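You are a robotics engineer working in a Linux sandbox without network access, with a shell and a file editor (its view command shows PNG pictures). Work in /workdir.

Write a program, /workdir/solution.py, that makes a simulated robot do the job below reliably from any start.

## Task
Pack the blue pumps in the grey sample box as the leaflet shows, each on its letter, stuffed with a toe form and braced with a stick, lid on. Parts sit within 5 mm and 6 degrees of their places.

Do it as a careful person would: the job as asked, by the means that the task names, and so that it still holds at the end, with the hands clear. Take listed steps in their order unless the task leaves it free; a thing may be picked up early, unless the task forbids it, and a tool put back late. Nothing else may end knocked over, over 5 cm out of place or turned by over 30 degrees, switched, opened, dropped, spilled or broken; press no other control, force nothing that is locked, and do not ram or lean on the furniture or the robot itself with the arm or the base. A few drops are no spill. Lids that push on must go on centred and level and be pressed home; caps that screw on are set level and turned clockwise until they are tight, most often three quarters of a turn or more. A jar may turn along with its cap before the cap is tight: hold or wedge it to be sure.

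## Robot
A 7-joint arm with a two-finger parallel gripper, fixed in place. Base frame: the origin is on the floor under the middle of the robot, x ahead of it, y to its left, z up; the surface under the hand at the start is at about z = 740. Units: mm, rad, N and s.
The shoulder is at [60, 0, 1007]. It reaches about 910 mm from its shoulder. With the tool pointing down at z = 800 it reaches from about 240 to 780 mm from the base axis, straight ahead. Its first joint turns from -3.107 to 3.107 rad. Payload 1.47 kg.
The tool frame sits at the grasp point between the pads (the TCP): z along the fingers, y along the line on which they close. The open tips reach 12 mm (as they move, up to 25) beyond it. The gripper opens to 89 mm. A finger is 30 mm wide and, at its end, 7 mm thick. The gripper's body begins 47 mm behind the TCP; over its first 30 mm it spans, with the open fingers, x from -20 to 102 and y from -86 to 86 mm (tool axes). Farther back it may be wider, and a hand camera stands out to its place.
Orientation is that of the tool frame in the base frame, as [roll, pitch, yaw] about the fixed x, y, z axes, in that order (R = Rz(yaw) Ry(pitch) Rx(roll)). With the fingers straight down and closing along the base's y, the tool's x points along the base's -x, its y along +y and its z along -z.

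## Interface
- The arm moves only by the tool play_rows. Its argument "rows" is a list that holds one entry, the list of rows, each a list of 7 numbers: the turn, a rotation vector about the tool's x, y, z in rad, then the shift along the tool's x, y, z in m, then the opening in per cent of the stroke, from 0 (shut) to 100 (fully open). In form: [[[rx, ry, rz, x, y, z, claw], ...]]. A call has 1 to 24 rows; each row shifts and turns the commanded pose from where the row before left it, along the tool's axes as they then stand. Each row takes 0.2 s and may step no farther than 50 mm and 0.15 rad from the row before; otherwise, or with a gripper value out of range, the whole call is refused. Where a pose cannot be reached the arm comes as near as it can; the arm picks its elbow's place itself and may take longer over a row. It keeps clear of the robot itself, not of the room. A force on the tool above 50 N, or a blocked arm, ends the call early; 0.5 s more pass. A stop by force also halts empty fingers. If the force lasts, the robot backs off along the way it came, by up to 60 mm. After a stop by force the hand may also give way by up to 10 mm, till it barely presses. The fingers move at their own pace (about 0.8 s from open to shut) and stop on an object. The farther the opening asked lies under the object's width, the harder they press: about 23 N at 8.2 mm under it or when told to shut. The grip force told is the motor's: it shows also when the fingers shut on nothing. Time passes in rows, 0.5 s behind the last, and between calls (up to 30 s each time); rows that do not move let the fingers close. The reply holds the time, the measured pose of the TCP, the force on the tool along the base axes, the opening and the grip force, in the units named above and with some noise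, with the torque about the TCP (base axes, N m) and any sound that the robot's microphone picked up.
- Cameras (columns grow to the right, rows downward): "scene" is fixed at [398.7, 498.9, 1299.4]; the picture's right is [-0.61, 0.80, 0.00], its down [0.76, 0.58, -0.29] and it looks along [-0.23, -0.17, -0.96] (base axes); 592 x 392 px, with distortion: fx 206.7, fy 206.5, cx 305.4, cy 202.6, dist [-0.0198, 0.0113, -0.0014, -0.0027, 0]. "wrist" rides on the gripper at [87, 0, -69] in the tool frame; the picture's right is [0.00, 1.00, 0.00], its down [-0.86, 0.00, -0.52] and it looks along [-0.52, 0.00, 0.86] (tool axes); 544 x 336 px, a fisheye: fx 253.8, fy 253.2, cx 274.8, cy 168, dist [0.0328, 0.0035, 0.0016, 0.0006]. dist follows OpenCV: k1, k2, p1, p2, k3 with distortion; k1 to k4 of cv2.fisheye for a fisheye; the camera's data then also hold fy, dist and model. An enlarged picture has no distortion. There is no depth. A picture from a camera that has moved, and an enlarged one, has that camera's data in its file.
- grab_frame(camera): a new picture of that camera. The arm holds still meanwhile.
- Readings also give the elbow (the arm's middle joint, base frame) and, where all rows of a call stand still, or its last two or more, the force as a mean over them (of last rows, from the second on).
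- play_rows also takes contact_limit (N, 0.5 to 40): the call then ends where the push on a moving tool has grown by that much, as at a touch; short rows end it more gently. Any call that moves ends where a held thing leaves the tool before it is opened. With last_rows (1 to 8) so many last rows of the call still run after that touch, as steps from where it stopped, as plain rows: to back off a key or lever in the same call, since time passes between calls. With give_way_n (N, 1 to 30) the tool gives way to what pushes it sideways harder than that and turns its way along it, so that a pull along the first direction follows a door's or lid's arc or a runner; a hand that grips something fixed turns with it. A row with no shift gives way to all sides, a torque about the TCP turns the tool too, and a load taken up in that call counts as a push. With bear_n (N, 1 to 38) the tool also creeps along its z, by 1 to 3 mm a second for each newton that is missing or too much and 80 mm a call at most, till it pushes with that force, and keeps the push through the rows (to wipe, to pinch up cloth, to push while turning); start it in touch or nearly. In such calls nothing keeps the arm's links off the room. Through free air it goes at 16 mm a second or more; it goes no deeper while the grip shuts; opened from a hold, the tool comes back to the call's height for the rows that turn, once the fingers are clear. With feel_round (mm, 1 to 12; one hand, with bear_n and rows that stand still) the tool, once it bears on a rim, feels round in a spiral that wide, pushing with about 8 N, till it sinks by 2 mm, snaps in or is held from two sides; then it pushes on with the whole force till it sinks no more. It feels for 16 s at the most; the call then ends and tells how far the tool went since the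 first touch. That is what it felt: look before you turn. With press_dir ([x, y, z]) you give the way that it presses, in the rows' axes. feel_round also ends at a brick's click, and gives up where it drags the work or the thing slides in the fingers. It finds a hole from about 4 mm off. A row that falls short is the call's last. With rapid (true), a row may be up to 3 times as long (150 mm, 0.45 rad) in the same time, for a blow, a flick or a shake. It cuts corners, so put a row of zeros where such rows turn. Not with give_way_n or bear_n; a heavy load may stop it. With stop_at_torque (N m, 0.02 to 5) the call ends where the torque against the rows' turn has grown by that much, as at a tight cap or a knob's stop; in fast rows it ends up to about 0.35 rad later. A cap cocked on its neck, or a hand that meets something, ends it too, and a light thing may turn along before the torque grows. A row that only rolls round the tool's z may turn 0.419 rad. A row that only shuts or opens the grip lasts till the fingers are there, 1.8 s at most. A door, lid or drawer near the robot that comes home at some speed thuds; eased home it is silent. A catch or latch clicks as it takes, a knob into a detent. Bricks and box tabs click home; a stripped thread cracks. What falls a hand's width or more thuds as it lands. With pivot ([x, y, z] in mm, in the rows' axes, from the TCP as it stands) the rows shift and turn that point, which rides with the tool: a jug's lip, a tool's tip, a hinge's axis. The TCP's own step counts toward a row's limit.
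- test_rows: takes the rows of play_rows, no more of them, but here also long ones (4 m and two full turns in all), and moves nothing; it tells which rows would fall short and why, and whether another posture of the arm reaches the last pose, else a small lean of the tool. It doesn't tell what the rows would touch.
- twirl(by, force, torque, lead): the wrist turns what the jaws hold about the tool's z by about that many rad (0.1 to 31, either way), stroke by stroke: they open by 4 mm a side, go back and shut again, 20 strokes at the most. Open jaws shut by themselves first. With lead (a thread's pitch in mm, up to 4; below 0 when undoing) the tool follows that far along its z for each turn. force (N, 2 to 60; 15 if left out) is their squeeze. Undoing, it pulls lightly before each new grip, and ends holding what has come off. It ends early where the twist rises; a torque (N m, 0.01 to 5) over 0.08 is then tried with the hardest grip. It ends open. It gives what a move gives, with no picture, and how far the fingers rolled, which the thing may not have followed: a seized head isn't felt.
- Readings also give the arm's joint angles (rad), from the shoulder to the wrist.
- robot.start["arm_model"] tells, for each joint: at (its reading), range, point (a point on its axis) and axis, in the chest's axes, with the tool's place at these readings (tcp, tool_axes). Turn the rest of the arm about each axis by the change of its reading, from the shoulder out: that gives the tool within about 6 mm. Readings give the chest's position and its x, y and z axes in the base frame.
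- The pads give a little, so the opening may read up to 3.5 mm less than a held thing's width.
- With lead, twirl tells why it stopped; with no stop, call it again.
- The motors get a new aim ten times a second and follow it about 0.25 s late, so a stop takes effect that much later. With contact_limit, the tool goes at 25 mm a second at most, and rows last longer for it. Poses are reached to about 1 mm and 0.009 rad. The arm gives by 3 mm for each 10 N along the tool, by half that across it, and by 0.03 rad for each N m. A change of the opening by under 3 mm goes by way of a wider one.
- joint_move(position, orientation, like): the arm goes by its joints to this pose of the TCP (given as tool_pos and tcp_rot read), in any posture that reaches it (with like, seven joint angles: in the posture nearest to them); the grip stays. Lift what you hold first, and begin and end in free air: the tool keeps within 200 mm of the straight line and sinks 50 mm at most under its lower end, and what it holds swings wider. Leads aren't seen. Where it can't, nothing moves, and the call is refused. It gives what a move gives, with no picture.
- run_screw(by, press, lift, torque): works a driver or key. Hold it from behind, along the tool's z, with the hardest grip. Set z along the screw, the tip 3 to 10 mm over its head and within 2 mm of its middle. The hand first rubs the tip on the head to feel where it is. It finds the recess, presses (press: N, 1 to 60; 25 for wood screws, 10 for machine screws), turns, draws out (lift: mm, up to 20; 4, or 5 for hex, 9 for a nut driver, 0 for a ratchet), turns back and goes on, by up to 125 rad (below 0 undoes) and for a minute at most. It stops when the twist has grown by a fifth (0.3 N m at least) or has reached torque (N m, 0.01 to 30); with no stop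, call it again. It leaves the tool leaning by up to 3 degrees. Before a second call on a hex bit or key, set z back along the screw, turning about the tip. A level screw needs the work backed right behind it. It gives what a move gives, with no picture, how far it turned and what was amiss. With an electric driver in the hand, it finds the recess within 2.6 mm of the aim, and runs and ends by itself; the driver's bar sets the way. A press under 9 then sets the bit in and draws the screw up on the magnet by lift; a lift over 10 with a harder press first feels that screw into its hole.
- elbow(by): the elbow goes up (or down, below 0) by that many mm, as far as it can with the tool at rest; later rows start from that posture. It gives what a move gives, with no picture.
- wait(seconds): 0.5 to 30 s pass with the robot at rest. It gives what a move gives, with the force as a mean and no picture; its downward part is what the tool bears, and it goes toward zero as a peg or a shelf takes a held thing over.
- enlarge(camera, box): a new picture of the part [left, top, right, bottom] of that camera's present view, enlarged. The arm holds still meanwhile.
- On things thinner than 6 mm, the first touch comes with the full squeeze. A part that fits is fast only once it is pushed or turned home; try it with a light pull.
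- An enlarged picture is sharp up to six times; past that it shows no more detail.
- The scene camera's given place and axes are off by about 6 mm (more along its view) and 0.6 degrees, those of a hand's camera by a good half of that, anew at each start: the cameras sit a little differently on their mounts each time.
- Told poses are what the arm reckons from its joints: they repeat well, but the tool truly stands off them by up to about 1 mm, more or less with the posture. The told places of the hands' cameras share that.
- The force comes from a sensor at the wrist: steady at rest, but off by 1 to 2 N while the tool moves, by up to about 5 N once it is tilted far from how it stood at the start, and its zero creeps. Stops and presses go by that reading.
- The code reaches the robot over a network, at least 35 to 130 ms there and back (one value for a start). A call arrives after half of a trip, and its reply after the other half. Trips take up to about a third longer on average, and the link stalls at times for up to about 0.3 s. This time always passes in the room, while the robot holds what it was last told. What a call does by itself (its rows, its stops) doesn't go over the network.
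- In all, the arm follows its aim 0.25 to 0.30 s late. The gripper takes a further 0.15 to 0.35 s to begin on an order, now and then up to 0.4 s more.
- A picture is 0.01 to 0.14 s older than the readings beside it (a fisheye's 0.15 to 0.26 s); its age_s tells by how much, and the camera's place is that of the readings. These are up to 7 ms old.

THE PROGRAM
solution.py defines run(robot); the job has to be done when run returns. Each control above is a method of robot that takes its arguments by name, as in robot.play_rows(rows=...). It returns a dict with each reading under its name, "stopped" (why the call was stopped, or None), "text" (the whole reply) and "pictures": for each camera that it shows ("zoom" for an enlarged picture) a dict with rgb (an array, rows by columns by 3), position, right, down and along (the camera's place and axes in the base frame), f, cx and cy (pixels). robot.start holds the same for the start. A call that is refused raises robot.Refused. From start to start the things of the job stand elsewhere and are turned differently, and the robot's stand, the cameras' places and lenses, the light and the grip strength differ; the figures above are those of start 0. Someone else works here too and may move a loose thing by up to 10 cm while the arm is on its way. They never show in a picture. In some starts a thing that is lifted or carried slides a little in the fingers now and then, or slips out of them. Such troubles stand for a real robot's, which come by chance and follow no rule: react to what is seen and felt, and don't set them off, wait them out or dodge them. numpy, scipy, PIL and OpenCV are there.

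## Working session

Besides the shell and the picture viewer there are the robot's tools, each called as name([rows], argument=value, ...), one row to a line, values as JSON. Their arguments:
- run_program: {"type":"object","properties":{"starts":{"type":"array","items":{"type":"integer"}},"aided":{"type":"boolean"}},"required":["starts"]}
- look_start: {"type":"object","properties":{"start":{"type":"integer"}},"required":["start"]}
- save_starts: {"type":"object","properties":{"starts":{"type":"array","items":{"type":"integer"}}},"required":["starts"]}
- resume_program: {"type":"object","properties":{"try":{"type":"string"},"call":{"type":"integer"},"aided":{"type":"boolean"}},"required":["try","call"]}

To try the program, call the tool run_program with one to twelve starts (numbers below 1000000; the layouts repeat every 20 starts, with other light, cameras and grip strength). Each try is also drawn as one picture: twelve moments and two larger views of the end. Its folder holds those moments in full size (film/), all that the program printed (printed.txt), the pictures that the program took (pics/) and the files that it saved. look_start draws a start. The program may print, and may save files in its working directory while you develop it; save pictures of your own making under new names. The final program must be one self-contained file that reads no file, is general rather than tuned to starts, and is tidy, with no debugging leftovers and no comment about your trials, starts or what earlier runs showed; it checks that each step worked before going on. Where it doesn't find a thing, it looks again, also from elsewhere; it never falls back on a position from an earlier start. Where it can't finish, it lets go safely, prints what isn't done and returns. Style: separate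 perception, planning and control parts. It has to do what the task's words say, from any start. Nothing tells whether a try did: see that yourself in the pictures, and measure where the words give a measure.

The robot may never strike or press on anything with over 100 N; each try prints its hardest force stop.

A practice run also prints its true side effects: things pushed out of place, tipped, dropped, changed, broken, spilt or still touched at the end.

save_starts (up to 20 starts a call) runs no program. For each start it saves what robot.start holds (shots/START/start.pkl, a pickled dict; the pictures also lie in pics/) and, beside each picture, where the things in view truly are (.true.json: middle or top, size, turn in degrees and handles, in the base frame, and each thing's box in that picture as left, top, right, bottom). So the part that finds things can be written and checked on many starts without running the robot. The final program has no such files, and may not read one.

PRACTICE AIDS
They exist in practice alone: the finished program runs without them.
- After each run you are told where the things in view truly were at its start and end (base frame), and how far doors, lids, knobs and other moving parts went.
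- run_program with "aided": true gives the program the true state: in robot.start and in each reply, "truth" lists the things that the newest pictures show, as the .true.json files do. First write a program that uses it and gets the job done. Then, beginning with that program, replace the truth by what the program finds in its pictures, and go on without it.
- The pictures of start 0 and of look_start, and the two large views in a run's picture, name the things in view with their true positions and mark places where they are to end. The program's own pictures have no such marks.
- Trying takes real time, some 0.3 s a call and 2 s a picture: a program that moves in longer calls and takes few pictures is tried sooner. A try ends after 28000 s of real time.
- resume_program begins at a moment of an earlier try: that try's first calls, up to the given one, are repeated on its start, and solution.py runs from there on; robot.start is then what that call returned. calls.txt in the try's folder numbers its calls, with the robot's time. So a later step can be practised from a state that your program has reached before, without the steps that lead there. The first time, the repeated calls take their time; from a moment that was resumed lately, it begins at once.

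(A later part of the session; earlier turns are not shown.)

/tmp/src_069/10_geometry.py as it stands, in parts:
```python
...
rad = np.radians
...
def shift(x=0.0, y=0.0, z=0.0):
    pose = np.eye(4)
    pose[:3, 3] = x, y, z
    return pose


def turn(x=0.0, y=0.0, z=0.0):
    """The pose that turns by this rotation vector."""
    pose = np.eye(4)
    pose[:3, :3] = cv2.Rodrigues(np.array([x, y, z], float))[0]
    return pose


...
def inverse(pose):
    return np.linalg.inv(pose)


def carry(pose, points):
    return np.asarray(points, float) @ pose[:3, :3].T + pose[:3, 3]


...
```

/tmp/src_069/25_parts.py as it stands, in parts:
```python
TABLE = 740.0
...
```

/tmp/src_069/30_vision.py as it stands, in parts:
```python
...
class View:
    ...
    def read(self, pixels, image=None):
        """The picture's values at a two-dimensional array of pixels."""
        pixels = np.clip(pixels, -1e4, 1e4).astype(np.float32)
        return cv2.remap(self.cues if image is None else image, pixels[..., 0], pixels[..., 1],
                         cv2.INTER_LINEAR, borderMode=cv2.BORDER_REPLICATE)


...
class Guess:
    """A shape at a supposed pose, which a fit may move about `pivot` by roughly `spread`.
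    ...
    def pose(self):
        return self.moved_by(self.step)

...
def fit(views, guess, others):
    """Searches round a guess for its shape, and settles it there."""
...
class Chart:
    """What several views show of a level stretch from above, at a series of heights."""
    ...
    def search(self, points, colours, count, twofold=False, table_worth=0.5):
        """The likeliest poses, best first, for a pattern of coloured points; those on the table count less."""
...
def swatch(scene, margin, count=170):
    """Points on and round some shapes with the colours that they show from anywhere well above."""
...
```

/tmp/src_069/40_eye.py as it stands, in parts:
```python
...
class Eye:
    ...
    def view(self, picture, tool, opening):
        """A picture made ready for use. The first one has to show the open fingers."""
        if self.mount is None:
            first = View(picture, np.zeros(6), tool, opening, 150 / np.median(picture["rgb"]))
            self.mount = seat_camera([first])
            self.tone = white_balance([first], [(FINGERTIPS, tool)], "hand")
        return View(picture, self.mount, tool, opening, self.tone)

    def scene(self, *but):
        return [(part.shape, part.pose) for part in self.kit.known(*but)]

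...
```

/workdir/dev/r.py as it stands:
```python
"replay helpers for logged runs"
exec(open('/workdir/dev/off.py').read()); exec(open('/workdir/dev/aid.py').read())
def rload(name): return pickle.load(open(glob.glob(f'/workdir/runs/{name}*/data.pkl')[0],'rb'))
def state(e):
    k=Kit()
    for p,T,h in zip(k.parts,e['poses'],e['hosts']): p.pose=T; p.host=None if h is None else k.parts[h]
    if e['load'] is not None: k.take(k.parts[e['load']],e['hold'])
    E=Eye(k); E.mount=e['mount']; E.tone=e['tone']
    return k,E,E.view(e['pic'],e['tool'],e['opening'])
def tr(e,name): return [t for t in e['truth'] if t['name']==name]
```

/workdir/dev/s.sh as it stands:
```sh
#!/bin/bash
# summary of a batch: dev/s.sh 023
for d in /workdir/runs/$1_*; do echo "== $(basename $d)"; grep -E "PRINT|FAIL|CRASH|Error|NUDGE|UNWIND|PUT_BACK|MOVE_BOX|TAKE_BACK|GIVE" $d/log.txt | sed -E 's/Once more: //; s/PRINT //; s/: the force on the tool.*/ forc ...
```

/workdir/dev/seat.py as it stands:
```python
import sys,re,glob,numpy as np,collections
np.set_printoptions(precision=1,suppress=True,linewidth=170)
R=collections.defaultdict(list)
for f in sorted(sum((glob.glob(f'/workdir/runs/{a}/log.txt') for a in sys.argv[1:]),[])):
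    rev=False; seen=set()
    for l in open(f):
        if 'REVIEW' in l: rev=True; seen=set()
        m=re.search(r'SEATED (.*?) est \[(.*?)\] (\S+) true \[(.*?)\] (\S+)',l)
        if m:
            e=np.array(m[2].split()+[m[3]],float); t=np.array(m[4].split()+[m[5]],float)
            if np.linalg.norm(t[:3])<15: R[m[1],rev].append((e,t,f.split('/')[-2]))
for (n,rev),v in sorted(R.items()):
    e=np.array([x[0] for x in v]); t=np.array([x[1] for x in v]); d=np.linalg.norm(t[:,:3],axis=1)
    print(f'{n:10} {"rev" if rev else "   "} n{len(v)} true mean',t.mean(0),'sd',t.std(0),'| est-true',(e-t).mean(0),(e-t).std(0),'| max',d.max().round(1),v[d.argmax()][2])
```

run_program(starts=[214,215,216,217,218,219,220,221,222,223,228,229], aided=true)

```text
start 214: the program ran to its end; ended at 817 s after 383 calls; force stops 0; side effects: none; picture: runs/070_start214/film.png
truly, at the start (base frame, mm): sample box middle [348.0, 372.0, 787.0], turned -44.0 degrees; sample box lid middle [129.0, 587.0, 756.0], turned 47.0 degrees; box divider middle [247.0, 273.0, 775.0], turned -45.0 degrees; left blue pump middle [553.0, 109.0, 781.0], turned -135.0 degrees; pulp toe form middle [542.0, 247.0, 755.0], turned -123.0 degrees; shoe stick middle [679.0, 234.0, 759.0], turned -144.0 degrees; right blue pump middle [475.0, 43.0, 781.0], turned -135.0 degrees; pulp toe form middle [612.0, 173.0, 755.0], turned -140.0 degrees; shoe stick middle [713.0, 258.0, 759.0], turned -144.0 degrees; drying sachet middle [682.0, 114.0, 748.0], turned -47.0 degrees; heel tip carton middle [287.0, 743.0, 752.0], turned -118.0 degrees; leaflet middle [510.0, 510.0, 963.0], turned -45.0 degrees
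truly, at the end (base frame, mm): sample box middle [347.0, 374.0, 787.0], turned -45.0 degrees; sample box lid middle [347.0, 376.0, 820.0], turned -44.0 degrees; leaflet middle [510.0, 510.0, 963.0], turned -45.0 degrees; stick rest middle [696.0, 246.0, 750.0], turned -54.0 degrees
truly, parts that move: pink shoebox right inner wall turns from 90 (shut) to 0 (open) degrees: 0 at the start, 0 to 0 on the way, 0 at the end; pink shoebox right wall top turns from 90 (shut) to 0 (open) degrees: 0 at the start, 0 to 0 on the way, 0 at the end; pink shoebox right outer wall turns from 90 (shut) to 0 (open) degrees: -0 at the start, -0 to -0 on the way, -0 at the end

start 215: the program ran to its end; ended at 728 s after 328 calls; force stops 0; side effects: none; picture: runs/070_start215/film.png
truly, at the start (base frame, mm): sample box middle [364.0, 357.0, 787.0], turned -44.0 degrees; sample box lid middle [146.0, 537.0, 756.0], turned 44.0 degrees; box divider middle [257.0, 251.0, 775.0], turned -48.0 degrees; left blue pump middle [550.0, 111.0, 781.0], turned -135.0 degrees; pulp toe form middle [560.0, 251.0, 755.0], turned -147.0 degrees; shoe stick middle [665.0, 263.0, 759.0], turned -142.0 degrees; right blue pump middle [473.0, 41.0, 781.0], turned -132.0 degrees; pulp toe form middle [638.0, 147.0, 755.0], turned -131.0 degrees; shoe stick middle [698.0, 289.0, 759.0], turned -142.0 degrees; drying sachet middle [713.0, 116.0, 748.0], turned -27.0 degrees; heel tip carton middle [297.0, 696.0, 752.0], turned -123.0 degrees; leaflet middle [510.0, 510.0, 963.0], turned -45.0 degrees; stick rest middle [682.0, 276.0, 750.0], turned -52.0 degrees
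truly, at the end (base frame, mm): sample box middle [363.0, 358.0, 787.0], turned -45.0 degrees; sample box lid middle [362.0, 359.0, 820.0], turned -45.0 degrees; leaflet middle [510.0, 510.0, 963.0], turned -45.0 degrees; stick rest middle [682.0, 276.0, 750.0], turned -52.0 degrees
truly, parts that move: pink shoebox right inner wall turns from 90 (shut) to 0 (open) degrees: 0 at the start, 0 to 0 on the way, 0 at the end; pink shoebox right wall top turns from 90 (shut) to 0 (open) degrees: 0 at the start, 0 to 0 on the way, 0 at the end

start 216: the program ran to its end; ended at 711 s after 317 calls; force stops 0; side effects: none; picture: runs/070_start216/film.png
truly, at the start (base frame, mm): sample box middle [505.0, 15.0, 787.0], turned -90.0 degrees; sample box lid middle [486.0, 314.0, 756.0], turned -6.0 degrees; box divider middle [361.0, 6.0, 775.0], turned -89.0 degrees; left blue pump middle [468.0, -314.0, 781.0], turned 180.0 degrees; pulp toe form middle [575.0, -245.0, 755.0], turned -171.0 degrees; shoe stick middle [666.0, -283.0, 759.0], turned 161.0 degrees; right blue pump middle [379.0, -314.0, 781.0], turned 180.0 degrees; pulp toe form middle [562.0, -330.0, 755.0], turned -180.0 degrees; shoe stick middle [706.0, -297.0, 759.0], turned 161.0 degrees; drying sachet middle [550.0, -403.0, 748.0], turned -69.0 degrees; heel tip carton middle [744.0, 319.0, 752.0], turned 160.0 degrees; size label middle [352.0, 650.0, 815.0], turned -90.0 degrees; label feeder middle [389.0, 650.0, 777.0], turned -90.0 degrees; leaflet middle [722.0, 0.0, 963.0], turned -90.0 degrees
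truly, at the end (base frame, mm): sample box middle [506.0, 17.0, 787.0], turned -90.0 degrees; sample box lid middle [505.0, 19.0, 820.0], turned -90.0 degrees; leaflet middle [722.0, 0.0, 963.0], turned -90.0 degrees; stick rest middle [685.0, -290.0, 750.0], turned -109.0 degrees
truly, parts that move: pink shoebox right inner wall turns from 90 (shut) to 0 (open) degrees: 0 at the start, 0 to 0 on the way, 0 at the end; pink shoebox right wall top turns from 90 (shut) to 0 (open) degrees: 0 at the start, 0 to 0 on the way, 0 at the end; pink shoebox right outer wall turns from 90 (shut) to 0 (open) degrees: -0 at the start, -0 to -0 on the way, -0 at the end

start 217: the program ran to its end; ended at 419 s after 238 calls; force stops 0; side effects: none; picture: runs/070_start217/film.png
truly, at the start (base frame, mm): sample box middle [373.0, 374.0, 787.0], turned -41.0 degrees; sample box lid middle [105.0, 599.0, 756.0], turned 47.0 degrees; box divider middle [275.0, 239.0, 775.0], turned -45.0 degrees; left blue pump middle [569.0, 106.0, 781.0], turned -135.0 degrees; pulp toe form middle [559.0, 252.0, 755.0], turned -148.0 degrees; shoe stick middle [684.0, 254.0, 759.0], turned -133.0 degrees; right blue pump middle [473.0, 50.0, 781.0], turned -134.0 degrees; pulp toe form middle [634.0, 197.0, 755.0], turned -118.0 degrees; shoe stick middle [713.0, 284.0, 759.0], turned -133.0 degrees; drying sachet middle [703.0, 125.0, 748.0], turned -53.0 degrees; heel tip carton middle [280.0, 738.0, 752.0], turned -107.0 degrees
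truly, at the end (base frame, mm): sample box middle [373.0, 374.0, 787.0], turned -41.0 degrees; sample box lid middle [105.0, 599.0, 756.0], turned 47.0 degrees; box divider middle [335.0, 391.0, 802.0], turned 159.0 degrees; left blue pump middle [569.0, 106.0, 781.0], turned -135.0 degrees; pulp toe form middle [559.0, 252.0, 755.0], turned -148.0 degrees; shoe stick middle [684.0, 254.0, 759.0], turned -133.0 degrees; right blue pump middle [473.0, 50.0, 781.0], turned -134.0 degrees; pulp toe form middle [634.0, 197.0, 755.0], turned -118.0 degrees; shoe stick middle [713.0, 284.0, 759.0], turned -133.0 degrees; drying sachet middle [703.0, 125.0, 748.0], turned -53.0 degrees; heel tip carton middle [280.0, 738.0, 752.0], turned -107.0 degrees; size label middle [-211.0, 709.0, 815.0], turned -45.0 degrees; label feeder middle [-185.0, 735.0, 777.0], turned -45.0 degrees

start 218: the program ran to its end; ended at 696 s after 322 calls; force stops 0; side effects: none; picture: runs/070_start218/film.png
truly, at the start (base frame, mm): sample box middle [363.0, 376.0, 787.0], turned -43.0 degrees; sample box lid middle [117.0, 581.0, 756.0], turned 48.0 degrees; box divider middle [235.0, 272.0, 775.0], turned -39.0 degrees; left blue pump middle [553.0, 109.0, 781.0], turned -135.0 degrees; pulp toe form middle [547.0, 248.0, 755.0], turned -132.0 degrees; shoe stick middle [681.0, 215.0, 759.0], turned -127.0 degrees; right blue pump middle [468.0, 38.0, 781.0], turned -137.0 degrees; pulp toe form middle [601.0, 188.0, 755.0], turned -134.0 degrees; shoe stick middle [706.0, 249.0, 759.0], turned -127.0 degrees; drying sachet middle [691.0, 94.0, 748.0], turned -61.0 degrees; heel tip carton middle [329.0, 699.0, 752.0], turned -109.0 degrees; leaflet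 middle [510.0, 510.0, 963.0], turned -45.0 degrees; stick rest middle [693.0, 232.0, 750.0], turned -37.0 degrees
truly, at the end (base frame, mm): sample box middle [362.0, 377.0, 787.0], turned -43.0 degrees; sample box lid middle [362.0, 376.0, 820.0], turned -43.0 degrees; leaflet middle [510.0, 510.0, 963.0], turned -45.0 degrees; stick rest middle [693.0, 232.0, 750.0], turned -37.0 degrees
truly, parts that move: pink shoebox right inner wall turns from 90 (shut) to 0 (open) degrees: 0 at the start, 0 to 0 on the way, 0 at the end; pink shoebox right wall top turns from 90 (shut) to 0 (open) degrees: 0 at the start, 0 to 0 on the way, 0 at the end

start 219: the program ran to its end; ended at 721 s after 320 calls; force stops 0; side effects: none; picture: runs/070_start219/film.png
truly, at the start (base frame, mm): sample box middle [523.0, -2.0, 787.0], turned -94.0 degrees; sample box lid middle [495.0, 344.0, 756.0], turned -1.0 degrees; box divider middle [355.0, -35.0, 775.0], turned -90.0 degrees; left blue pump middle [473.0, -320.0, 781.0], turned 178.0 degrees; pulp toe form middle [561.0, -253.0, 755.0], turned 178.0 degrees; shoe stick middle [625.0, -357.0, 759.0], turned 179.0 degrees; right blue pump middle [360.0, -305.0, 781.0], turned -179.0 degrees; pulp toe form middle [558.0, -356.0, 755.0], turned -176.0 degrees; shoe stick middle [667.0, -358.0, 759.0], turned 179.0 degrees; drying sachet middle [556.0, -425.0, 748.0], turned -90.0 degrees; heel tip carton middle [710.0, 298.0, 752.0], turned -154.0 degrees; leaflet middle [722.0, 0.0, 963.0], turned -90.0 degrees; stick rest middle [645.0, -357.0, 750.0], turned -91.0 degrees
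truly, at the end (base frame, mm): sample box middle [523.0, -1.0, 787.0], turned -94.0 degrees; sample box lid middle [523.0, 1.0, 820.0], turned -94.0 degrees; leaflet middle [722.0, 0.0, 963.0], turned -90.0 degrees; stick rest middle [645.0, -357.0, 750.0], turned -91.0 degrees
truly, parts that move: pink shoebox right inner wall turns from 90 (shut) to 0 (open) degrees: 0 at the start, 0 to 0 on the way, 0 at the end; pink shoebox right wall top turns from 90 (shut) to 0 (open) degrees: 0 at the start, 0 to 0 on the way, 0 at the end; pink shoebox right outer wall turns from 90 (shut) to 0 (open) degrees: -0 at the start, -0 to -0 on the way, -0 at the end

start 220: the program ran to its end; ended at 738 s after 336 calls; force stops 0; side effects: none; picture: runs/070_start220/film.png
truly, at the start (base frame, mm): sample box middle [365.0, 390.0, 787.0], turned -45.0 degrees; sample box lid middle [126.0, 577.0, 756.0], turned 44.0 degrees; box divider middle [252.0, 272.0, 775.0], turned -44.0 degrees; left blue pump middle [553.0, 119.0, 781.0], turned -136.0 degrees; pulp toe form middle [548.0, 238.0, 755.0], turned -130.0 degrees; shoe stick middle [721.0, 229.0, 759.0], turned -96.0 degrees; right blue pump middle [487.0, 27.0, 781.0], turned -131.0 degrees; pulp toe form middle [630.0, 157.0, 755.0], turned -135.0 degrees; shoe stick middle [726.0, 271.0, 759.0], turned -96.0 degrees; drying sachet middle [700.0, 94.0, 748.0], turned -37.0 degrees; heel tip carton middle [300.0, 748.0, 752.0], turned -111.0 degrees; flannel middle [742.0, -97.0, 757.0], its own corners [[656.0, -161.0, 742.0], [757.0, -135.0, 742.0], [834.0, -45.0, 741.0], [714.0, -35.0, 741.0]], 23% lying open
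truly, at the end (base frame, mm): sample box lid middle [364.0, 393.0, 820.0], turned -45.0 degrees; leaflet middle [510.0, 510.0, 963.0], turned -45.0 degrees; stick rest middle [724.0, 250.0, 750.0], turned -6.0 degrees
truly, parts that move: pink shoebox right inner wall turns from 90 (shut) to 0 (open) degrees: 0 at the start, 0 to 0 on the way, 0 at the end; pink shoebox right wall top turns from 90 (shut) to 0 (open) degrees: 0 at the start, 0 to 0 on the way, 0 at the end; pink shoebox right outer wall turns from 90 (shut) to 0 (open) degrees: -0 at the start, -0 to -0 on the way, -0 at the end

start 221: the program ran to its end; ended at 784 s after 362 calls; force stops 0; side effects: none; picture: runs/070_start221/film.png
truly, at the start (base frame, mm): sample box middle [522.0, -7.0, 787.0], turned -90.0 degrees; sample box lid middle [501.0, 333.0, 756.0], turned 3.0 degrees; box divider middle [360.0, 45.0, 775.0], turned -93.0 degrees; left blue pump middle [468.0, -314.0, 781.0], turned -180.0 degrees; pulp toe form middle [559.0, -215.0, 755.0], turned -179.0 degrees; shoe stick middle [635.0, -359.0, 759.0], turned -166.0 degrees; right blue pump middle [364.0, -326.0, 781.0], turned 177.0 degrees; pulp toe form middle [556.0, -334.0, 755.0], turned -180.0 degrees; shoe stick middle [675.0, -349.0, 759.0], turned -166.0 degrees; drying sachet middle [547.0, -405.0, 748.0], turned -89.0 degrees; heel tip carton middle [736.0, 248.0, 752.0], turned -162.0 degrees; leaflet middle [722.0, 0.0, 963.0], turned -90.0 degrees; stick rest middle [654.0, -354.0, 750.0], turned -76.0 degrees
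truly, at the end (base frame, mm): sample box middle [522.0, -7.0, 787.0], turned -90.0 degrees; sample box lid middle [520.0, -5.0, 820.0], turned -90.0 degrees; leaflet middle [722.0, 0.0, 963.0], turned -90.0 degrees; stick rest middle [654.0, -354.0, 750.0], turned -76.0 degrees
truly, parts that move: pink shoebox right inner wall turns from 90 (shut) to 0 (open) degrees: 0 at the start, 0 to 0 on the way, 0 at the end; pink shoebox right wall top turns from 90 (shut) to 0 (open) degrees: 0 at the start, 0 to 0 on the way, 0 at the end; pink shoebox right outer wall turns from 90 (shut) to 0 (open) degrees: -0 at the start, -0 to -0 on the way, -0 at the end

start 222: the program ran to its end; ended at 756 s after 350 calls; force stops 0; side effects: none; picture: runs/070_start222/film.png
truly, at the start (base frame, mm): sample box middle [520.0, 17.0, 787.0], turned -84.0 degrees; sample box lid middle [496.0, 322.0, 756.0], turned -7.0 degrees; box divider middle [355.0, 35.0, 775.0], turned -93.0 degrees; left blue pump middle [470.0, -320.0, 781.0], turned 178.0 degrees; pulp toe form middle [584.0, -228.0, 755.0], turned 168.0 degrees; shoe stick middle [674.0, -299.0, 759.0], turned 165.0 degrees; right blue pump middle [362.0, -311.0, 781.0], turned 179.0 degrees; pulp toe form middle [577.0, -315.0, 755.0], turned 167.0 degrees; shoe stick middle [714.0, -310.0, 759.0], turned 165.0 degrees; drying sachet middle [564.0, -408.0, 748.0], turned -76.0 degrees; leaflet middle [722.0, 0.0, 963.0], turned -90.0 degrees
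truly, at the end (base frame, mm): sample box middle [521.0, 18.0, 787.0], turned -84.0 degrees; sample box lid middle [519.0, 16.0, 820.0], turned -84.0 degrees; leaflet middle [722.0, 0.0, 963.0], turned -90.0 degrees; stick rest middle [693.0, -304.0, 750.0], turned -105.0 degrees
truly, parts that move: pink shoebox right inner wall turns from 90 (shut) to 0 (open) degrees: 0 at the start, 0 to 0 on the way, 0 at the end; pink shoebox right wall top turns from 90 (shut) to 0 (open) degrees: 0 at the start, 0 to 0 on the way, 0 at the end; pink shoebox right outer wall turns from 90 (shut) to 0 (open) degrees: -0 at the start, -0 to -0 on the way, -0 at the end

start 223: the program ran to its end; ended at 732 s after 343 calls; force stops 0; side effects: none; picture: runs/070_start223/film.png
truly, at the start (base frame, mm): sample box middle [524.0, 9.0, 787.0], turned -86.0 degrees; sample box lid middle [510.0, 289.0, 756.0], turned 1.0 degrees; box divider middle [355.0, 30.0, 775.0], turned -88.0 degrees; left blue pump middle [470.0, -307.0, 781.0], turned 179.0 degrees; pulp toe form middle [571.0, -218.0, 755.0], turned 167.0 degrees; shoe stick middle [662.0, -293.0, 759.0], turned 169.0 degrees; right blue pump middle [368.0, -325.0, 781.0], turned -179.0 degrees; pulp toe form middle [558.0, -347.0, 755.0], turned 169.0 degrees; shoe stick middle [703.0, -300.0, 759.0], turned 169.0 degrees; drying sachet middle [557.0, -421.0, 748.0], turned -83.0 degrees; heel tip carton middle [741.0, 251.0, 752.0], turned -163.0 degrees; flannel middle [456.0, -593.0, 757.0], its own corners [[350.0, -578.0, 742.0], [440.0, -631.0, 742.0], [558.0, -621.0, 741.0], [480.0, -529.0, 741.0]], 23% lying open; stick rest middle [682.0, -296.0, 750.0], turned -101.0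 degrees
truly, at the end (base frame, mm): sample box middle [524.0, 11.0, 787.0], turned -86.0 degrees; sample box lid middle [523.0, 12.0, 820.0], turned -86.0 degrees; leaflet middle [722.0, 0.0, 963.0], turned -90.0 degrees; stick rest middle [682.0, -296.0, 750.0], turned -101.0 degrees
truly, parts that move: pink shoebox right inner wall turns from 90 (shut) to 0 (open) degrees: 0 at the start, 0 to 0 on the way, 0 at the end; pink shoebox right wall top turns from 90 (shut) to 0 (open) degrees: 0 at the start, 0 to 0 on the way, 0 at the end; pink shoebox right outer wall turns from 90 (shut) to 0 (open) degrees: -0 at the start, -0 to -0 on the way, -0 at the end

start 228: the program ran to its end; ended at 719 s after 331 calls; force stops 0; side effects: none; picture: runs/070_start228/film.png
truly, at the start (base frame, mm): sample box middle [343.0, 404.0, 787.0], turned -40.0 degrees; sample box lid middle [108.0, 581.0, 756.0], turned 44.0 degrees; box divider middle [254.0, 263.0, 775.0], turned -43.0 degrees; left blue pump middle [558.0, 107.0, 781.0], turned -134.0 degrees; pulp toe form middle [545.0, 266.0, 755.0], turned -146.0 degrees; shoe stick middle [675.0, 263.0, 759.0], turned -149.0 degrees; right blue pump middle [490.0, 46.0, 781.0], turned -135.0 degrees; pulp toe form middle [639.0, 159.0, 755.0], turned -136.0 degrees; shoe stick middle [711.0, 285.0, 759.0], turned -149.0 degrees; drying sachet middle [697.0, 124.0, 748.0], turned -39.0 degrees; heel tip carton middle [331.0, 729.0, 752.0], turned -160.0 degrees; stick rest middle [692.0, 274.0, 750.0], turned -59.0 degrees; flannel middle [742.0, -97.0, 757.0], its own corners [[656.0, -161.0, 742.0], [757.0, -135.0, 742.0], [834.0, -45.0, 741.0], [714.0, -35.0, 741.0]],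 23% lying open; leaflet middle [510.0, 510.0, 963.0], turned -45.0 degrees
truly, at the end (base frame, mm): sample box lid middle [341.0, 404.0, 820.0], turned -40.0 degrees; leaflet middle [510.0, 510.0, 963.0], turned -45.0 degrees; stick rest middle [692.0, 274.0, 750.0], turned -59.0 degrees
truly, parts that move: pink shoebox right inner wall turns from 90 (shut) to 0 (open) degrees: 0 at the start, 0 to 0 on the way, 0 at the end; pink shoebox right wall top turns from 90 (shut) to 0 (open) degrees: 0 at the start, 0 to 0 on the way, 0 at the end; pink shoebox right outer wall turns from 90 (shut) to 0 (open) degrees: -0 at the start, -0 to -0 on the way, -0 at the end

start 229: the program ran to its end; ended at 704 s after 325 calls; force stops 0; side effects: none; picture: runs/070_start229/film.png
truly, at the start (base frame, mm): sample box middle [531.0, 119.0, 787.0], turned -89.0 degrees; sample box lid middle [496.0, 435.0, 756.0], turned 3.0 degrees; box divider middle [372.0, 77.0, 775.0], turned -91.0 degrees; left blue pump middle [475.0, -209.0, 781.0], turned -179.0 degrees; pulp toe form middle [566.0, -125.0, 755.0], turned 169.0 degrees; shoe stick middle [685.0, -194.0, 759.0], turned -169.0 degrees; right blue pump middle [369.0, -205.0, 781.0], turned -177.0 degrees; pulp toe form middle [560.0, -234.0, 755.0], turned 179.0 degrees; shoe stick middle [726.0, -186.0, 759.0], turned -169.0 degrees; drying sachet middle [579.0, -306.0, 748.0], turned -91.0 degrees; heel tip carton middle [735.0, 399.0, 752.0], turned 150.0 degrees; leaflet middle [722.0, 100.0, 963.0], turned -90.0 degrees
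truly, at the end (base frame, mm): sample box middle [532.0, 120.0, 787.0], turned -89.0 degrees; sample box lid middle [531.0, 120.0, 820.0], turned -89.0 degrees; leaflet middle [722.0, 100.0, 963.0], turned -90.0 degrees; stick rest middle [705.0, -190.0, 750.0], turned -79.0 degrees
truly, parts that move: pink shoebox right inner wall turns from 90 (shut) to 0 (open) degrees: 0 at the start, 0 to 0 on the way, 0 at the end
```

```bash
cd /workdir; dev/s.sh 070 130 14; python3 dev/seat.py '070*' | grep rev | sed -E 's/\| est.*\|/|/'
```

```text
== 070_start214
[117|57] the left pump does not sit well in the fingers.
[120|58] PUT_BACK 
[581|269] stopped in row 8: the held thing left the tool
[778|367] NUDGE_LID 
== 070_start215
[212|98] UNWIND [ -92 -6 135 127 5 50 -101] -> [ 12 4 5 110 0 66 -121]
[477|214] #52 still carton FAIL m0.01 n108 c0.05 (-80.6,46.0,0.0,-2.3|t0/0) fit(-81.3,45.2,0.0,-4.8|t0/0)
[477|214] the carton is not under the hand.
[488|218] the carton is not where it was.
[688|311] NUDGE_LID 
== 070_start216
[214|96] stopped in row 13: the held thing left the tool
[669|300] NUDGE_LID 
== 070_start217
[74|30] stopped in row 24: the held thing left the tool
[75|32] #9 track divider FAIL m0.21 n221 c0.43 (27.6,2.4,110.9,-20.4|t0/90) 
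[93|42] #12 find_ divider FAIL m0.18 n300 c0.36 (27.5,2.4,110.9,-20.4|t0/90) 
[99|45] #13 locat divider FAIL m0.09 n88 c0.26 (27.5,2.4,-27.0,-20.4|t0/90) 
[112|54] #16 locat divider FAIL m0.05 n265 c0.29 (27.5,2.4,-27.0,-20.4|t0/90) 
[128|66] #20 locat divider FAIL m0.07 n337 c0.25 (27.5,2.4,-27.0,-20.4|t0/90) 
[128|66] the divider is not to be seen.
[128|67] #21 track divider FAIL m0.03 n51 c0.09 (27.5,2.4,110.9,-20.4|t0/90) 
[151|76] #24 find_ divider FAIL m0.18 n303 c0.38 (27.4,2.5,110.9,-20.4|t0/90) 
[156|79] #25 locat divider FAIL m0.13 n133 c0.25 (27.4,2.5,-27.0,-20.4|t0/90) 
[169|88] #28 locat divider FAIL m0.07 n236 c0.32 (27.4,2.5,-27.0,-20.4|t0/90) 
[185|100] #32 locat divider FAIL m0.12 n628 c0.17 (27.4,2.5,-27.0,-20.4|t0/90) 
[185|100] the divider is not to be seen.
[185|101] #33 track divider FAIL m0.02 n52 c0.07 (27.4,2.5,110.9,-20.4|t0/90) 
== 070_start218
[266|127] #33 refit toe form FAIL m0.24 n105 c0.71 (-1.8,0.4,0.8,-0.1|t1/0) dh [0. 0. 0.] [0. 0. 0.]
[658|306] NUDGE_LID 
== 070_start219
[682|303] NUDGE_LID 
== 070_start220
[700|320] NUDGE_LID 
== 070_start221
[608|279] #70 still lid FAIL m0.04 n75 c0.51 (-86.7,37.4,0.0,1.5|t0/0) fit(-86.1,37.4,0.0,1.4|t0/0)
[608|279] the lid is not under the hand.
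[620|285] the lid is not where it was.
[638|295] the lid cannot be gripped where it lies.
[745|345] NUDGE_LID 
== 070_start222
[716|333] NUDGE_LID 
== 070_start223
[241|115] #32 still toe form FAIL m0.01 n129 c0.23 (-29.8,93.0,0.5,-11.5|t0/0) fit(-29.4,94.9,0.5,-14.0|t0/0)
[241|115] the toe form is not under the hand.
[247|119] the toe form is not where it was.
[693|326] NUDGE_LID 
== 070_start228
[681|314] NUDGE_LID 
== 070_start229
[66|29] stopped in row 17: the held thing left the tool
[285|138] #36 refit toe form FAIL m0.36 n97 c0.52 (-0.3,0.8,0.4,0.1|t0/0) dh [0. 0. 0.] [0. 0. 0.]
[361|169] #44 track toe form FAIL m0.32 n86 c0.16 (-1.4,0.6,0.6,-0.4|t1/0) 
carton     rev n11 true mean [-0.2  0.5  1.  -0.1] sd [0.6 0.7 0.  0.7] | max 2.2 070_start215
divider    rev n11 true mean [-0.2  0.7  0.   0.1] sd [0.8 1.  0.  0.3] | max 2.5 070_start218
left pump  rev n11 true mean [-0.2  0.8  0.5  0.2] sd [0.4 0.6 0.  0.4] | max 2.2 070_start222
right pump rev n11 true mean [-0.2  0.1  0.5  0.3] sd [0.7 0.5 0.  0.6] | max 1.5 070_start218
sachet     rev n11 true mean [ 0.5 -0.5  1.   0.3] sd [1.  0.7 0.  0.4] | max 2.4 070_start219
stick      rev n22 true mean [ 0.2 -0.1  0.1  0.1] sd [1.  0.9 0.7 2. ] | max 3.3 070_start228
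toe form   rev n22 true mean [ 0.9  0.5 -0.5  0.9] sd [1.  0.8 0.  0.8] | max 2.6 070_start215
```

```bash
cd /workdir; sed -n '/^class Guess/,$p' dev/src/30_vision.py; grep -n "class Solids" -A24 dev/src/25_parts.py; grep -n "^def tilt" -A4 dev/src/10_geometry.py; grep -n "^def heading" -A4 dev/src/10_geometry.py;  grep -n "^def at_height" -A4 dev/src/10_geometry.py
```

```text
class Guess:
    """A shape at a supposed pose, which a fit may move about `pivot` by roughly `spread`.

    The pose of a shape that rides with the tool is given in the tool's frame.  The colours of such
    a shape do not count, as it is in the hand's shade, nor do those of one that is said to be shaded.
    """

    def __init__(self, shape, pose, spread, pivot=None, rides=False, shaded=False):
        self.shape, self.start, self.spread = shape, pose, np.array(spread, float)
        self.rides, self.shaded = rides, rides or shaded
        self.pivot = shift(*pose[:3, 3]) if pivot is None else pivot
        self.step = np.zeros(6)
        self.seen = self.support = self.colour = 0.0

    def moved_by(self, step):
        return self.pivot @ motion(step * self.spread) @ inverse(self.pivot) @ self.start

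    @property
    def pose(self):
        return self.moved_by(self.step)

    @property
    def merit(self):
        """The share of the outline that lies on edges, less if little shows or its colours are wrong."""
        return self.support * self.seen / (self.seen + 8) * (1 if self.shaded else min(1, self.colour / 0.25))

    def placed(self, view, nudge=0.0):
        pose = self.moved_by(self.step + nudge)
        return view.tool @ pose if self.rides else pose

    def slopes(self, outline):
        """Pixels that each point of an outline slides for a unit step."""
        return np.stack([outline.slide(self.placed(outline.view, 0.01 * k)) for k in np.eye(6)], 1) / 0.01


def outlines(views, guesses, others, reach):
    """(guess's number, outline) for each guess in each view that shows some of it."""
    found = []
    for view in views:
        placed = [(guess.shape, guess.placed(view)) for guess in guesses]
        for k, guess in enumerate(guesses):
            around = placed[:k] + placed[k + 1:] + list(others) + view.hand
            if guess.shape is FINGERTIPS:
                around = []
            outline = Outline(view, *placed[k], around, reach)
            if len(outline.points) > 5:
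                found.append((k, outline))
    return found


def best_step(seen, slopes, tries=1500):
    """The step, within about two units, that lays the outlines' points on their strongest edges."""
    random = np.random.default_rng(0)
    leaders = np.zeros((1, 6))
    for scatter, slack in ((1.0, 2.0), (0.35, 1.2), (0.12, 0.7)):
        steps = leaders[np.arange(tries) % len(leaders)] + scatter * random.normal(size=(tries, 6))
        steps[:len(leaders)] = leaders
        gain = np.zeros(tries)
        for outline, slope in zip(seen, slopes):
            blur = max(slack * np.median(outline.scales), 0.8)
            kernel = np.exp(-0.5 * (np.arange(-12, 13) / blur) ** 2)
            padded = np.pad(outline.strength, ((0, 0), (13, 13)))
            soft = np.max([w * padded[:, k:k + len(outline.offsets) + 2] for k, w in enumerate(kernel)], axis=0)
            slots = np.clip(np.rint(steps @ slope.T) - outline.offsets[0] + 1, 0, soft.shape[1] - 1).astype(int)
            gain += soft[np.arange(len(soft)), slots] @ outline.weights
        gain *= 1 - 0.004 * np.sum(steps ** 2, axis=1)
        leaders = steps[np.argsort(-gain)[:12]]
    return leaders[0]


def settle(views, guesses, others, widths, mount=None):
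    """Moves the guesses onto the edges near them; with `mount`, also refits the camera's seat."""
    for width in widths:
        seen = outlines(views, guesses, others, 2.5 * width)
        if not seen:
            break
        rows, offsets, worths, noises, reaches = [], [], [], [], []
        for k, outline in seen:
            row = np.zeros((len(outline.points), len(guesses) + 1, 6))
            row[:, k] = guesses[k].slopes(outline)
            if mount is not None:
                row[:, -1] = mount_slopes(outline, guesses[k].placed(outline.view))
            offset, worth = outline.match(width)
            rows.append(row.reshape(len(row), -1))
            offsets.append(offset)
            worths.append(worth * outline.weights * min(1, 60 / len(row)))
            noises.append(np.hypot(0.4, 0.4 * outline.scales))
            reaches.append(np.maximum(0.7 * width * outline.scales, 0.9))
        rows, offsets, worths, noises, reaches = map(np.concatenate, (rows, offsets, worths, noises, reaches))
        so_far = np.concatenate([guess.step for guess in guesses]
                                + [np.zeros(6) if mount is None else mount / MOUNT_SPREAD])
        step = np.zeros(len(so_far))
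        for _ in range(8):
            weights = worths / (noises * (1 + ((offsets - rows @ step) / reaches) ** 2)) ** 2
            step = np.linalg.solve(rows.T @ (rows * weights[:, None]) + np.eye(len(step)),
                                   rows.T @ (weights * offsets) - so_far)
        for guess, change in zip(guesses, step.reshape(-1, 6)):
            guess.step = guess.step + change
        if mount is not None:
            mount = mount + step[-6:] * MOUNT_SPREAD
            for view in views:
                view.remount(mount)
    rate(views, guesses, others)
    return mount


def mount_slopes(outline, pose):
    return np.stack([outline.slide(pose, motion(0.01 * k * MOUNT_SPREAD)) for k in np.eye(6)], 1) / 0.01


def rate(views, guesses, others):
    """Notes how much of each guess's outline is in view, and what share of that lies on edges."""
    totals = np.zeros((len(guesses), 3))
    for k, outline in outlines(views, guesses, others, 3):
        total, colouring = outline.weights.sum(), outline.colouring()
        totals[k] += total, outline.hits() @ outline.weights, total * colouring.sum() / max(len(colouring), 1)
    for guess, (total, hit, coloured) in zip(guesses, totals):
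        guess.seen, guess.support, guess.colour = total, hit / max(total, 1e-6), coloured / max(total, 1e-6)


def fit(views, guess, others):
    """Searches round a guess for its shape, and settles it there."""
    reach = 2.2 * max(guess.spread[:3].max(), guess.spread[3:].max() * guess.shape.radius * 0.7)
    seen = [outline for _, outline in outlines(views, [guess], others, reach)]
    if seen:
        guess.step = guess.step + best_step(seen, [guess.slopes(outline) for outline in seen])
        settle(views, [guess], others, (2.5, 1.4, 0.9))
    return guess


def between_ends(views, pose, others):
    """A stick's pose, shifted along it to where the edges of its sides begin and end."""
    shifts, gains = np.arange(-90, 91.0), 0.0
    for _, outline in outlines(views, [Guess(LONG_STICK, pose, np.zeros(6))], others, 3):
        past_end = np.abs(outline.points[:, 0] - shifts[:, None]) - STICK_LENGTH / 2
        gains = gains + (past_end < 0) @ ((outline.hits() - 0.25) / outline.scales)
    gains = gains - 0.001 * np.abs(shifts)
    return pose @ shift(shifts[np.argmax(gains)])


def seat_camera(views):
    """A first estimate of how the camera sits on the hand, from where it sees the open fingers."""
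    fingers = Guess(FINGERTIPS, np.eye(4), np.zeros(6), rides=True)
    mount = np.zeros(6)
    for _ in range(2):
        seen = [outline for _, outline in outlines(views, [fingers], [], 16)]
        shifts = np.array([1, 1, 1, 0, 0, 0])
        slopes = [mount_slopes(outline, outline.view.tool) * shifts for outline in seen]
        mount = mount + best_step(seen, slopes) * shifts * MOUNT_SPREAD
        for view in views:
            view.remount(mount)
    return settle(views, [fingers], [], (1.5, 0.8), mount)


def white_balance(views, scene, colour):
    """Gains for red, green and blue that give what has a known colour in the scene that colour."""
    samples = []
    for view in views:
        pixels = view.lattice(4).reshape(-1, 2)
        _, colours, owners = cast(view.origin, view.rays(pixels), scene + view.hand * (colour != "hand"))
        pixels = pixels[(colours == COLOUR_INDEX[colour]) & (owners == 0) & view.shows(pixels)]
        if len(pixels):
            samples.append(view.read(pixels[None], cv2.GaussianBlur(view.rgb.astype(np.float32), (0, 0), 1.5))[0])
    return COLOURS[colour] / np.median(np.concatenate(samples), axis=0)


class Chart:
    """What several views show of a level stretch from above, at a series of heights."""

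    UNSEEN = 0.15

    def __init__(self, views, middle, size, cell, hiding=()):
        self.views, self.cell = views, cell
        self.frame = middle @ shift(-size[0] / 2, -size[1] / 2)
        x, y = np.meshgrid(*(np.arange(0, extent, cell) for extent in size), indexing="ij")
        self.points = carry(self.frame, np.stack([x, y, 0 * x], axis=-1))
        self.open = [self._open_pixels(view, [*view.hand, *hiding]) for view in views]
        self.layers = {}

    def _open_pixels(self, view, hiding):
        """Where no known thing stands between the camera and the stretch."""
        pixels = view.lattice(4)
        rays = view.rays(pixels.reshape(-1, 2))
        depth = np.minimum(cast(view.origin, rays, hiding)[0], 1e5)
        free = (view.origin[2] + depth * rays[:, 2] < self.frame[2, 3] + 3).reshape(pixels.shape[:2])
        return cv2.resize((free & view.shows(pixels)).astype(np.float32), tuple(view.size.tolist()))

    def evidence(self, level, colour):
        """How much each cell of a level looks like a colour; steep views count most."""
        if level not in self.layers:
            points, self.layers[level] = self.points + 10 * level * UP, []
            for view, free in zip(self.views, self.open):
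                pixels = view.project(points)
                weight = unit(view.origin - points)[..., 2].clip(0) ** 6 * view.shows(pixels)
                weight *= view.read(pixels, free) > 0.99
                self.layers[level].append((weight.astype(np.float32), view.read(pixels, view.tints)))
        total, weights, table = 0.003 * self.UNSEEN, 0.003, COLOUR_INDEX["table"]
        for weight, tints in self.layers[level]:
            rival = 0 if colour == table else 0.8 * likeness(tints, table)
            total, weights = total + weight * likeness(tints, colour) * (1 - rival), weights + weight
        return total / weights

    def search(self, points, colours, count, twofold=False, table_worth=0.5):
        """The likeliest poses, best first, for a pattern of coloured points; those on the table count less."""
        reach = np.linalg.norm(points[:, :2], axis=1).max()
        pad, (rows, columns) = int(reach / self.cell) + 2, self.points.shape[:2]
        keys = list(zip(np.rint(points[:, 2] / 10).astype(int), colours))
        padded = {key: np.pad(self.evidence(*key), pad, constant_values=self.UNSEEN)
                  * (table_worth if key[1] == COLOUR_INDEX["table"] else 1) for key in set(keys)}
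        angles = np.arange(0, np.pi * (2 - twofold), min(rad(15), 1.3 * self.cell / reach))
        scores = np.zeros((len(angles), rows, columns), np.float32)
        for angle, score in zip(angles, scores):
            cells = np.rint(carry(turn(z=angle), points)[:, :2] / self.cell).astype(int) + pad
            for (i, j), key in zip(cells, keys):
                score += padded[key][i:i + rows, j:j + columns]
        poses = []
        for _ in range(count):
            k, i, j = np.unravel_index(scores.argmax(), scores.shape)
            poses.append(self.frame @ shift(i * self.cell, j * self.cell) @ turn(z=angles[k]))
            near = int(np.ceil(0.3 * reach / self.cell))
            alike = np.abs(wrap((angles - angles[k]) * (1 + twofold))) < rad(35) * (1 + twofold)
            scores[alike, max(i - near, 0):i + near + 1, max(j - near, 0):j + near + 1] = -1
        return poses


def swatch(scene, margin, count=170):
    """Points on and round some shapes with the colours that they show from anywhere well above."""
    corners = np.concatenate([carry(pose, shape.corners) for shape, pose in scene])
    low, high = corners.min(axis=0), corners.max(axis=0)
    random = np.random.default_rng(0)
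    border = 4 + 2 * margin + 0.25 * high[2]
    aims = random.uniform(low - (border, border, 0), high + (border, border, 0), (3000, 3))
    eyes = (low + high) / 2 + 3000 * np.array([(x, y, 1) for x in (-0.2, 0.2) for y in (-0.2, 0.2)])
    eye = eyes[random.integers(len(eyes), size=len(aims))]
    points, colours = np.zeros_like(aims), np.zeros(len(aims), int)
    for origin in eyes:
        mine = np.all(eye == origin, axis=1)
        rays = unit(aims[mine] - origin)
        depth, colours[mine], _ = cast(origin, rays, scene)
        points[mine] = origin + rays * np.minimum(depth, (-1 - origin[2]) / rays[:, 2])[:, None]
    steady = np.all([cast(origin, unit(points - origin), scene)[1] == colours for origin in eyes], axis=0)
    points, colours = points[steady], colours[steady]
    odds = 1 / np.sqrt(np.bincount(colours))[colours]
    chosen = random.choice(len(points), count, replace=False, p=odds / odds.sum())
    return points[chosen], colours[chosen]


def table_swatch():
    """Coloured points to either side of the table's three free edges."""
    marks, neighbours = [], ((1, "steel"), (-1, "green"))
    for gap_to_edge in (12, 30):
        for y in np.linspace(-TABLE_SIDE + 30, TABLE_SIDE - 30, 30):
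            marks += [(gap_to_edge, y, "table"), (-gap_to_edge, y, "ground")]
        for x, (side, colour) in itertools.product(np.linspace(20, TABLE_DEPTH - 20, 16), neighbours):
            marks += [(x, side * (TABLE_SIDE - gap_to_edge), "table"), (x, side * (TABLE_SIDE + gap_to_edge), colour)]
    return np.array([(x, y, 0) for x, y, _ in marks]), np.array([COLOUR_INDEX[colour] for *_, colour in marks])
164:class Solids:
165-    """Blocks, each as the pose of its middle and its half sizes."""
166-
167-    def __init__(self, frames, halves):
168-        self.frames, self.halves = frames, halves
169-
170-    @classmethod
171-    def within(cls, bounds):
172-        """From bounds that are given as x0, x1, y0, y1, z0, z1."""
173-        bounds = np.reshape(bounds, (-1, 3, 2)).astype(float)
174-        return cls(np.array([shift(*middle) for middle in bounds.mean(axis=2)]),
175-                   (bounds[..., 1] - bounds[..., 0]) / 2)
176-
177-    def at(self, pose):
178-        return Solids(pose @ self.frames, self.halves)
179-
180-    def __add__(self, other):
181-        return Solids(np.concatenate([self.frames, other.frames]), np.concatenate([self.halves, other.halves]))
182-
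183-    def lowest(self):
184-        return np.min(self.frames[:, 2, 3] - np.sum(np.abs(self.frames[:, 2, :3]) * self.halves, axis=1))
185-
186-    def clearance(self, body, poses):
187-        """The least gap, by separating axes, to another set of blocks that is taken through poses."""
188-        moving = (np.asarray(poses)[:, None] @ body.frames).reshape(-1, 4, 4)
62:def tilt(pose):
63-    return np.arccos(np.clip(pose[2, 2], -1, 1))
64-
65-
66-def rotation_vector(pose):
58:def heading(pose):
59-    return np.arctan2(pose[1, 0], pose[0, 0])
60-
61-
62-def tilt(pose):
87:def at_height(pose, z):
88-    return raised(pose, z - pose[2, 3])
89-
90-
```

```bash
cd /workdir; export OMP_NUM_THREADS=1 OPENBLAS_NUM_THREADS=1; cat > /tmp/a.py <<'E'
exec(open('dev/r.py').read())
import time
for name in ('066_start209','070_start217'):
    D=rload(name); k,E,_=state(D[12]); part=k.divider; print(tr(D[10],'box divider')[0]['centre'])
    for idx in ((10,11),):
        views=[E.view(D[i]['pic'],D[i]['tool'],D[i]['opening']) for i in idx]
        t0=time.time(); cell=6
        chart=Chart(views,shift(*part.pose[:2,3],TABLE),(500,500),cell); others=E.scene(part); res=[]
        for roll,pitch,h in [(0,0,37),(0,14,68),(90,0,15),(90,0,47),(90,0,78),(90,14,45),(90,-14,45),(90,14,65),(90,-14,65),(90,25,60),(90,-25,60)]:
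            A=shift(z=h)@turn(y=rad(pitch))@turn(x=rad(roll))@shift(*-part.shape.middle)
            for spot in chart.search(*swatch([(part.shape,A)],cell),2,False,0):
                g=fit(views,Guess(part.shape,spot@A,(8,8,10,.1,.1,.08),shift(*carry(spot@A,part.shape.middle))),others)
                res.append((g.merit,roll,pitch,h,g))
        print(name,idx,time.time()-t0)
        for m,r,p,h,g in sorted(res,key=lambda r:-r[0])[:6]:
            B=inverse(k.box.pose)@g.pose
            print(f'  {m:.2f} n{g.seen:.0f} c{g.colour:.2f}',r,p,h,carry(g.pose,part.shape.middle).round(),carry(B,part.shape.middle).round(),B[:3,0].round(2),B[:3,1].round(2))
E
python3 /tmp/a.py; grep -n "^def draw\|^def grid\|^def save" dev/*.py
```

```text
[528.0, 160.0, 802.0]
066_start209 (10, 11) 3.3782598972320557
  0.58 n246 c0.50 90 25 60 [532. 149. 795.] [-29.   2.  55.] [ 0.8  0.3 -0.5] [0.4 0.1 0.9]
  0.57 n279 c0.51 90 0 15 [546. 116. 777.] [ 4. 15. 37.] [-0.8 -0.3  0.4] [0.4 0.1 0.9]
  0.57 n320 c0.50 90 0 15 [531. 152. 797.] [-32.   1.  57.] [ 0.8  0.3 -0.4] [0.4 0.1 0.9]
  0.57 n317 c0.50 90 0 47 [532. 149. 795.] [-29.   2.  55.] [ 0.8  0.3 -0.4] [0.4 0.1 0.9]
  0.55 n415 c0.52 90 -14 65 [528. 159. 801.] [-40.  -2.  61.] [-0.8 -0.3  0.5] [0.4 0.1 0.9]
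  0.55 n415 c0.53 90 -25 60 [528. 159. 801.] [-40.  -2.  61.] [-0.8 -0.3  0.5] [0.4 0.1 0.9]
[335.0, 391.0, 802.0]
070_start217 (10, 11) 3.3470003604888916
  0.52 n245 c0.41 90 25 60 [346. 387. 795.] [-28.  -8.  55.] [ 0.8  0.3 -0.5] [0.4 0.2 0.9]
  0.51 n333 c0.43 90 -25 60 [336. 391. 801.] [-38. -12.  61.] [-0.8 -0.3  0.5] [0.4 0.2 0.9]
  0.51 n330 c0.42 90 -14 45 [336. 391. 801.] [-38. -12.  61.] [-0.8 -0.3  0.4] [0.4 0.2 0.9]
  0.48 n234 c0.41 90 0 15 [384. 372. 775.] [11.  6. 35.] [-0.8 -0.3  0.4] [0.4 0.2 0.9]
  0.47 n285 c0.41 90 0 47 [342. 388. 796.] [-32. -10.  56.] [ 0.8  0.3 -0.4] [0.4 0.1 0.9]
  0.45 n269 c0.40 90 14 45 [368. 378. 783.] [-6.  0. 43.] [ 0.8  0.3 -0.4] [0.4 0.2 0.9]
dev/cam.py:41:def save(n,im): cv2.imwrite(f'/workdir/dev/v/{n}.png',np.ascontiguousarray(im[:,:,::-1]) if im.ndim==3 else im)
dev/off.py:4:def save(n,im): cv2.imwrite(f'/workdir/dev/v/{n}.png',np.ascontiguousarray(im[:,:,::-1]) if im.ndim==3 else im)
dev/off.py:12:def draw(view,items,others=(),sc=1,width=1.5,crop=False):
dev/off.py:26:def grid(ims,cols):
```

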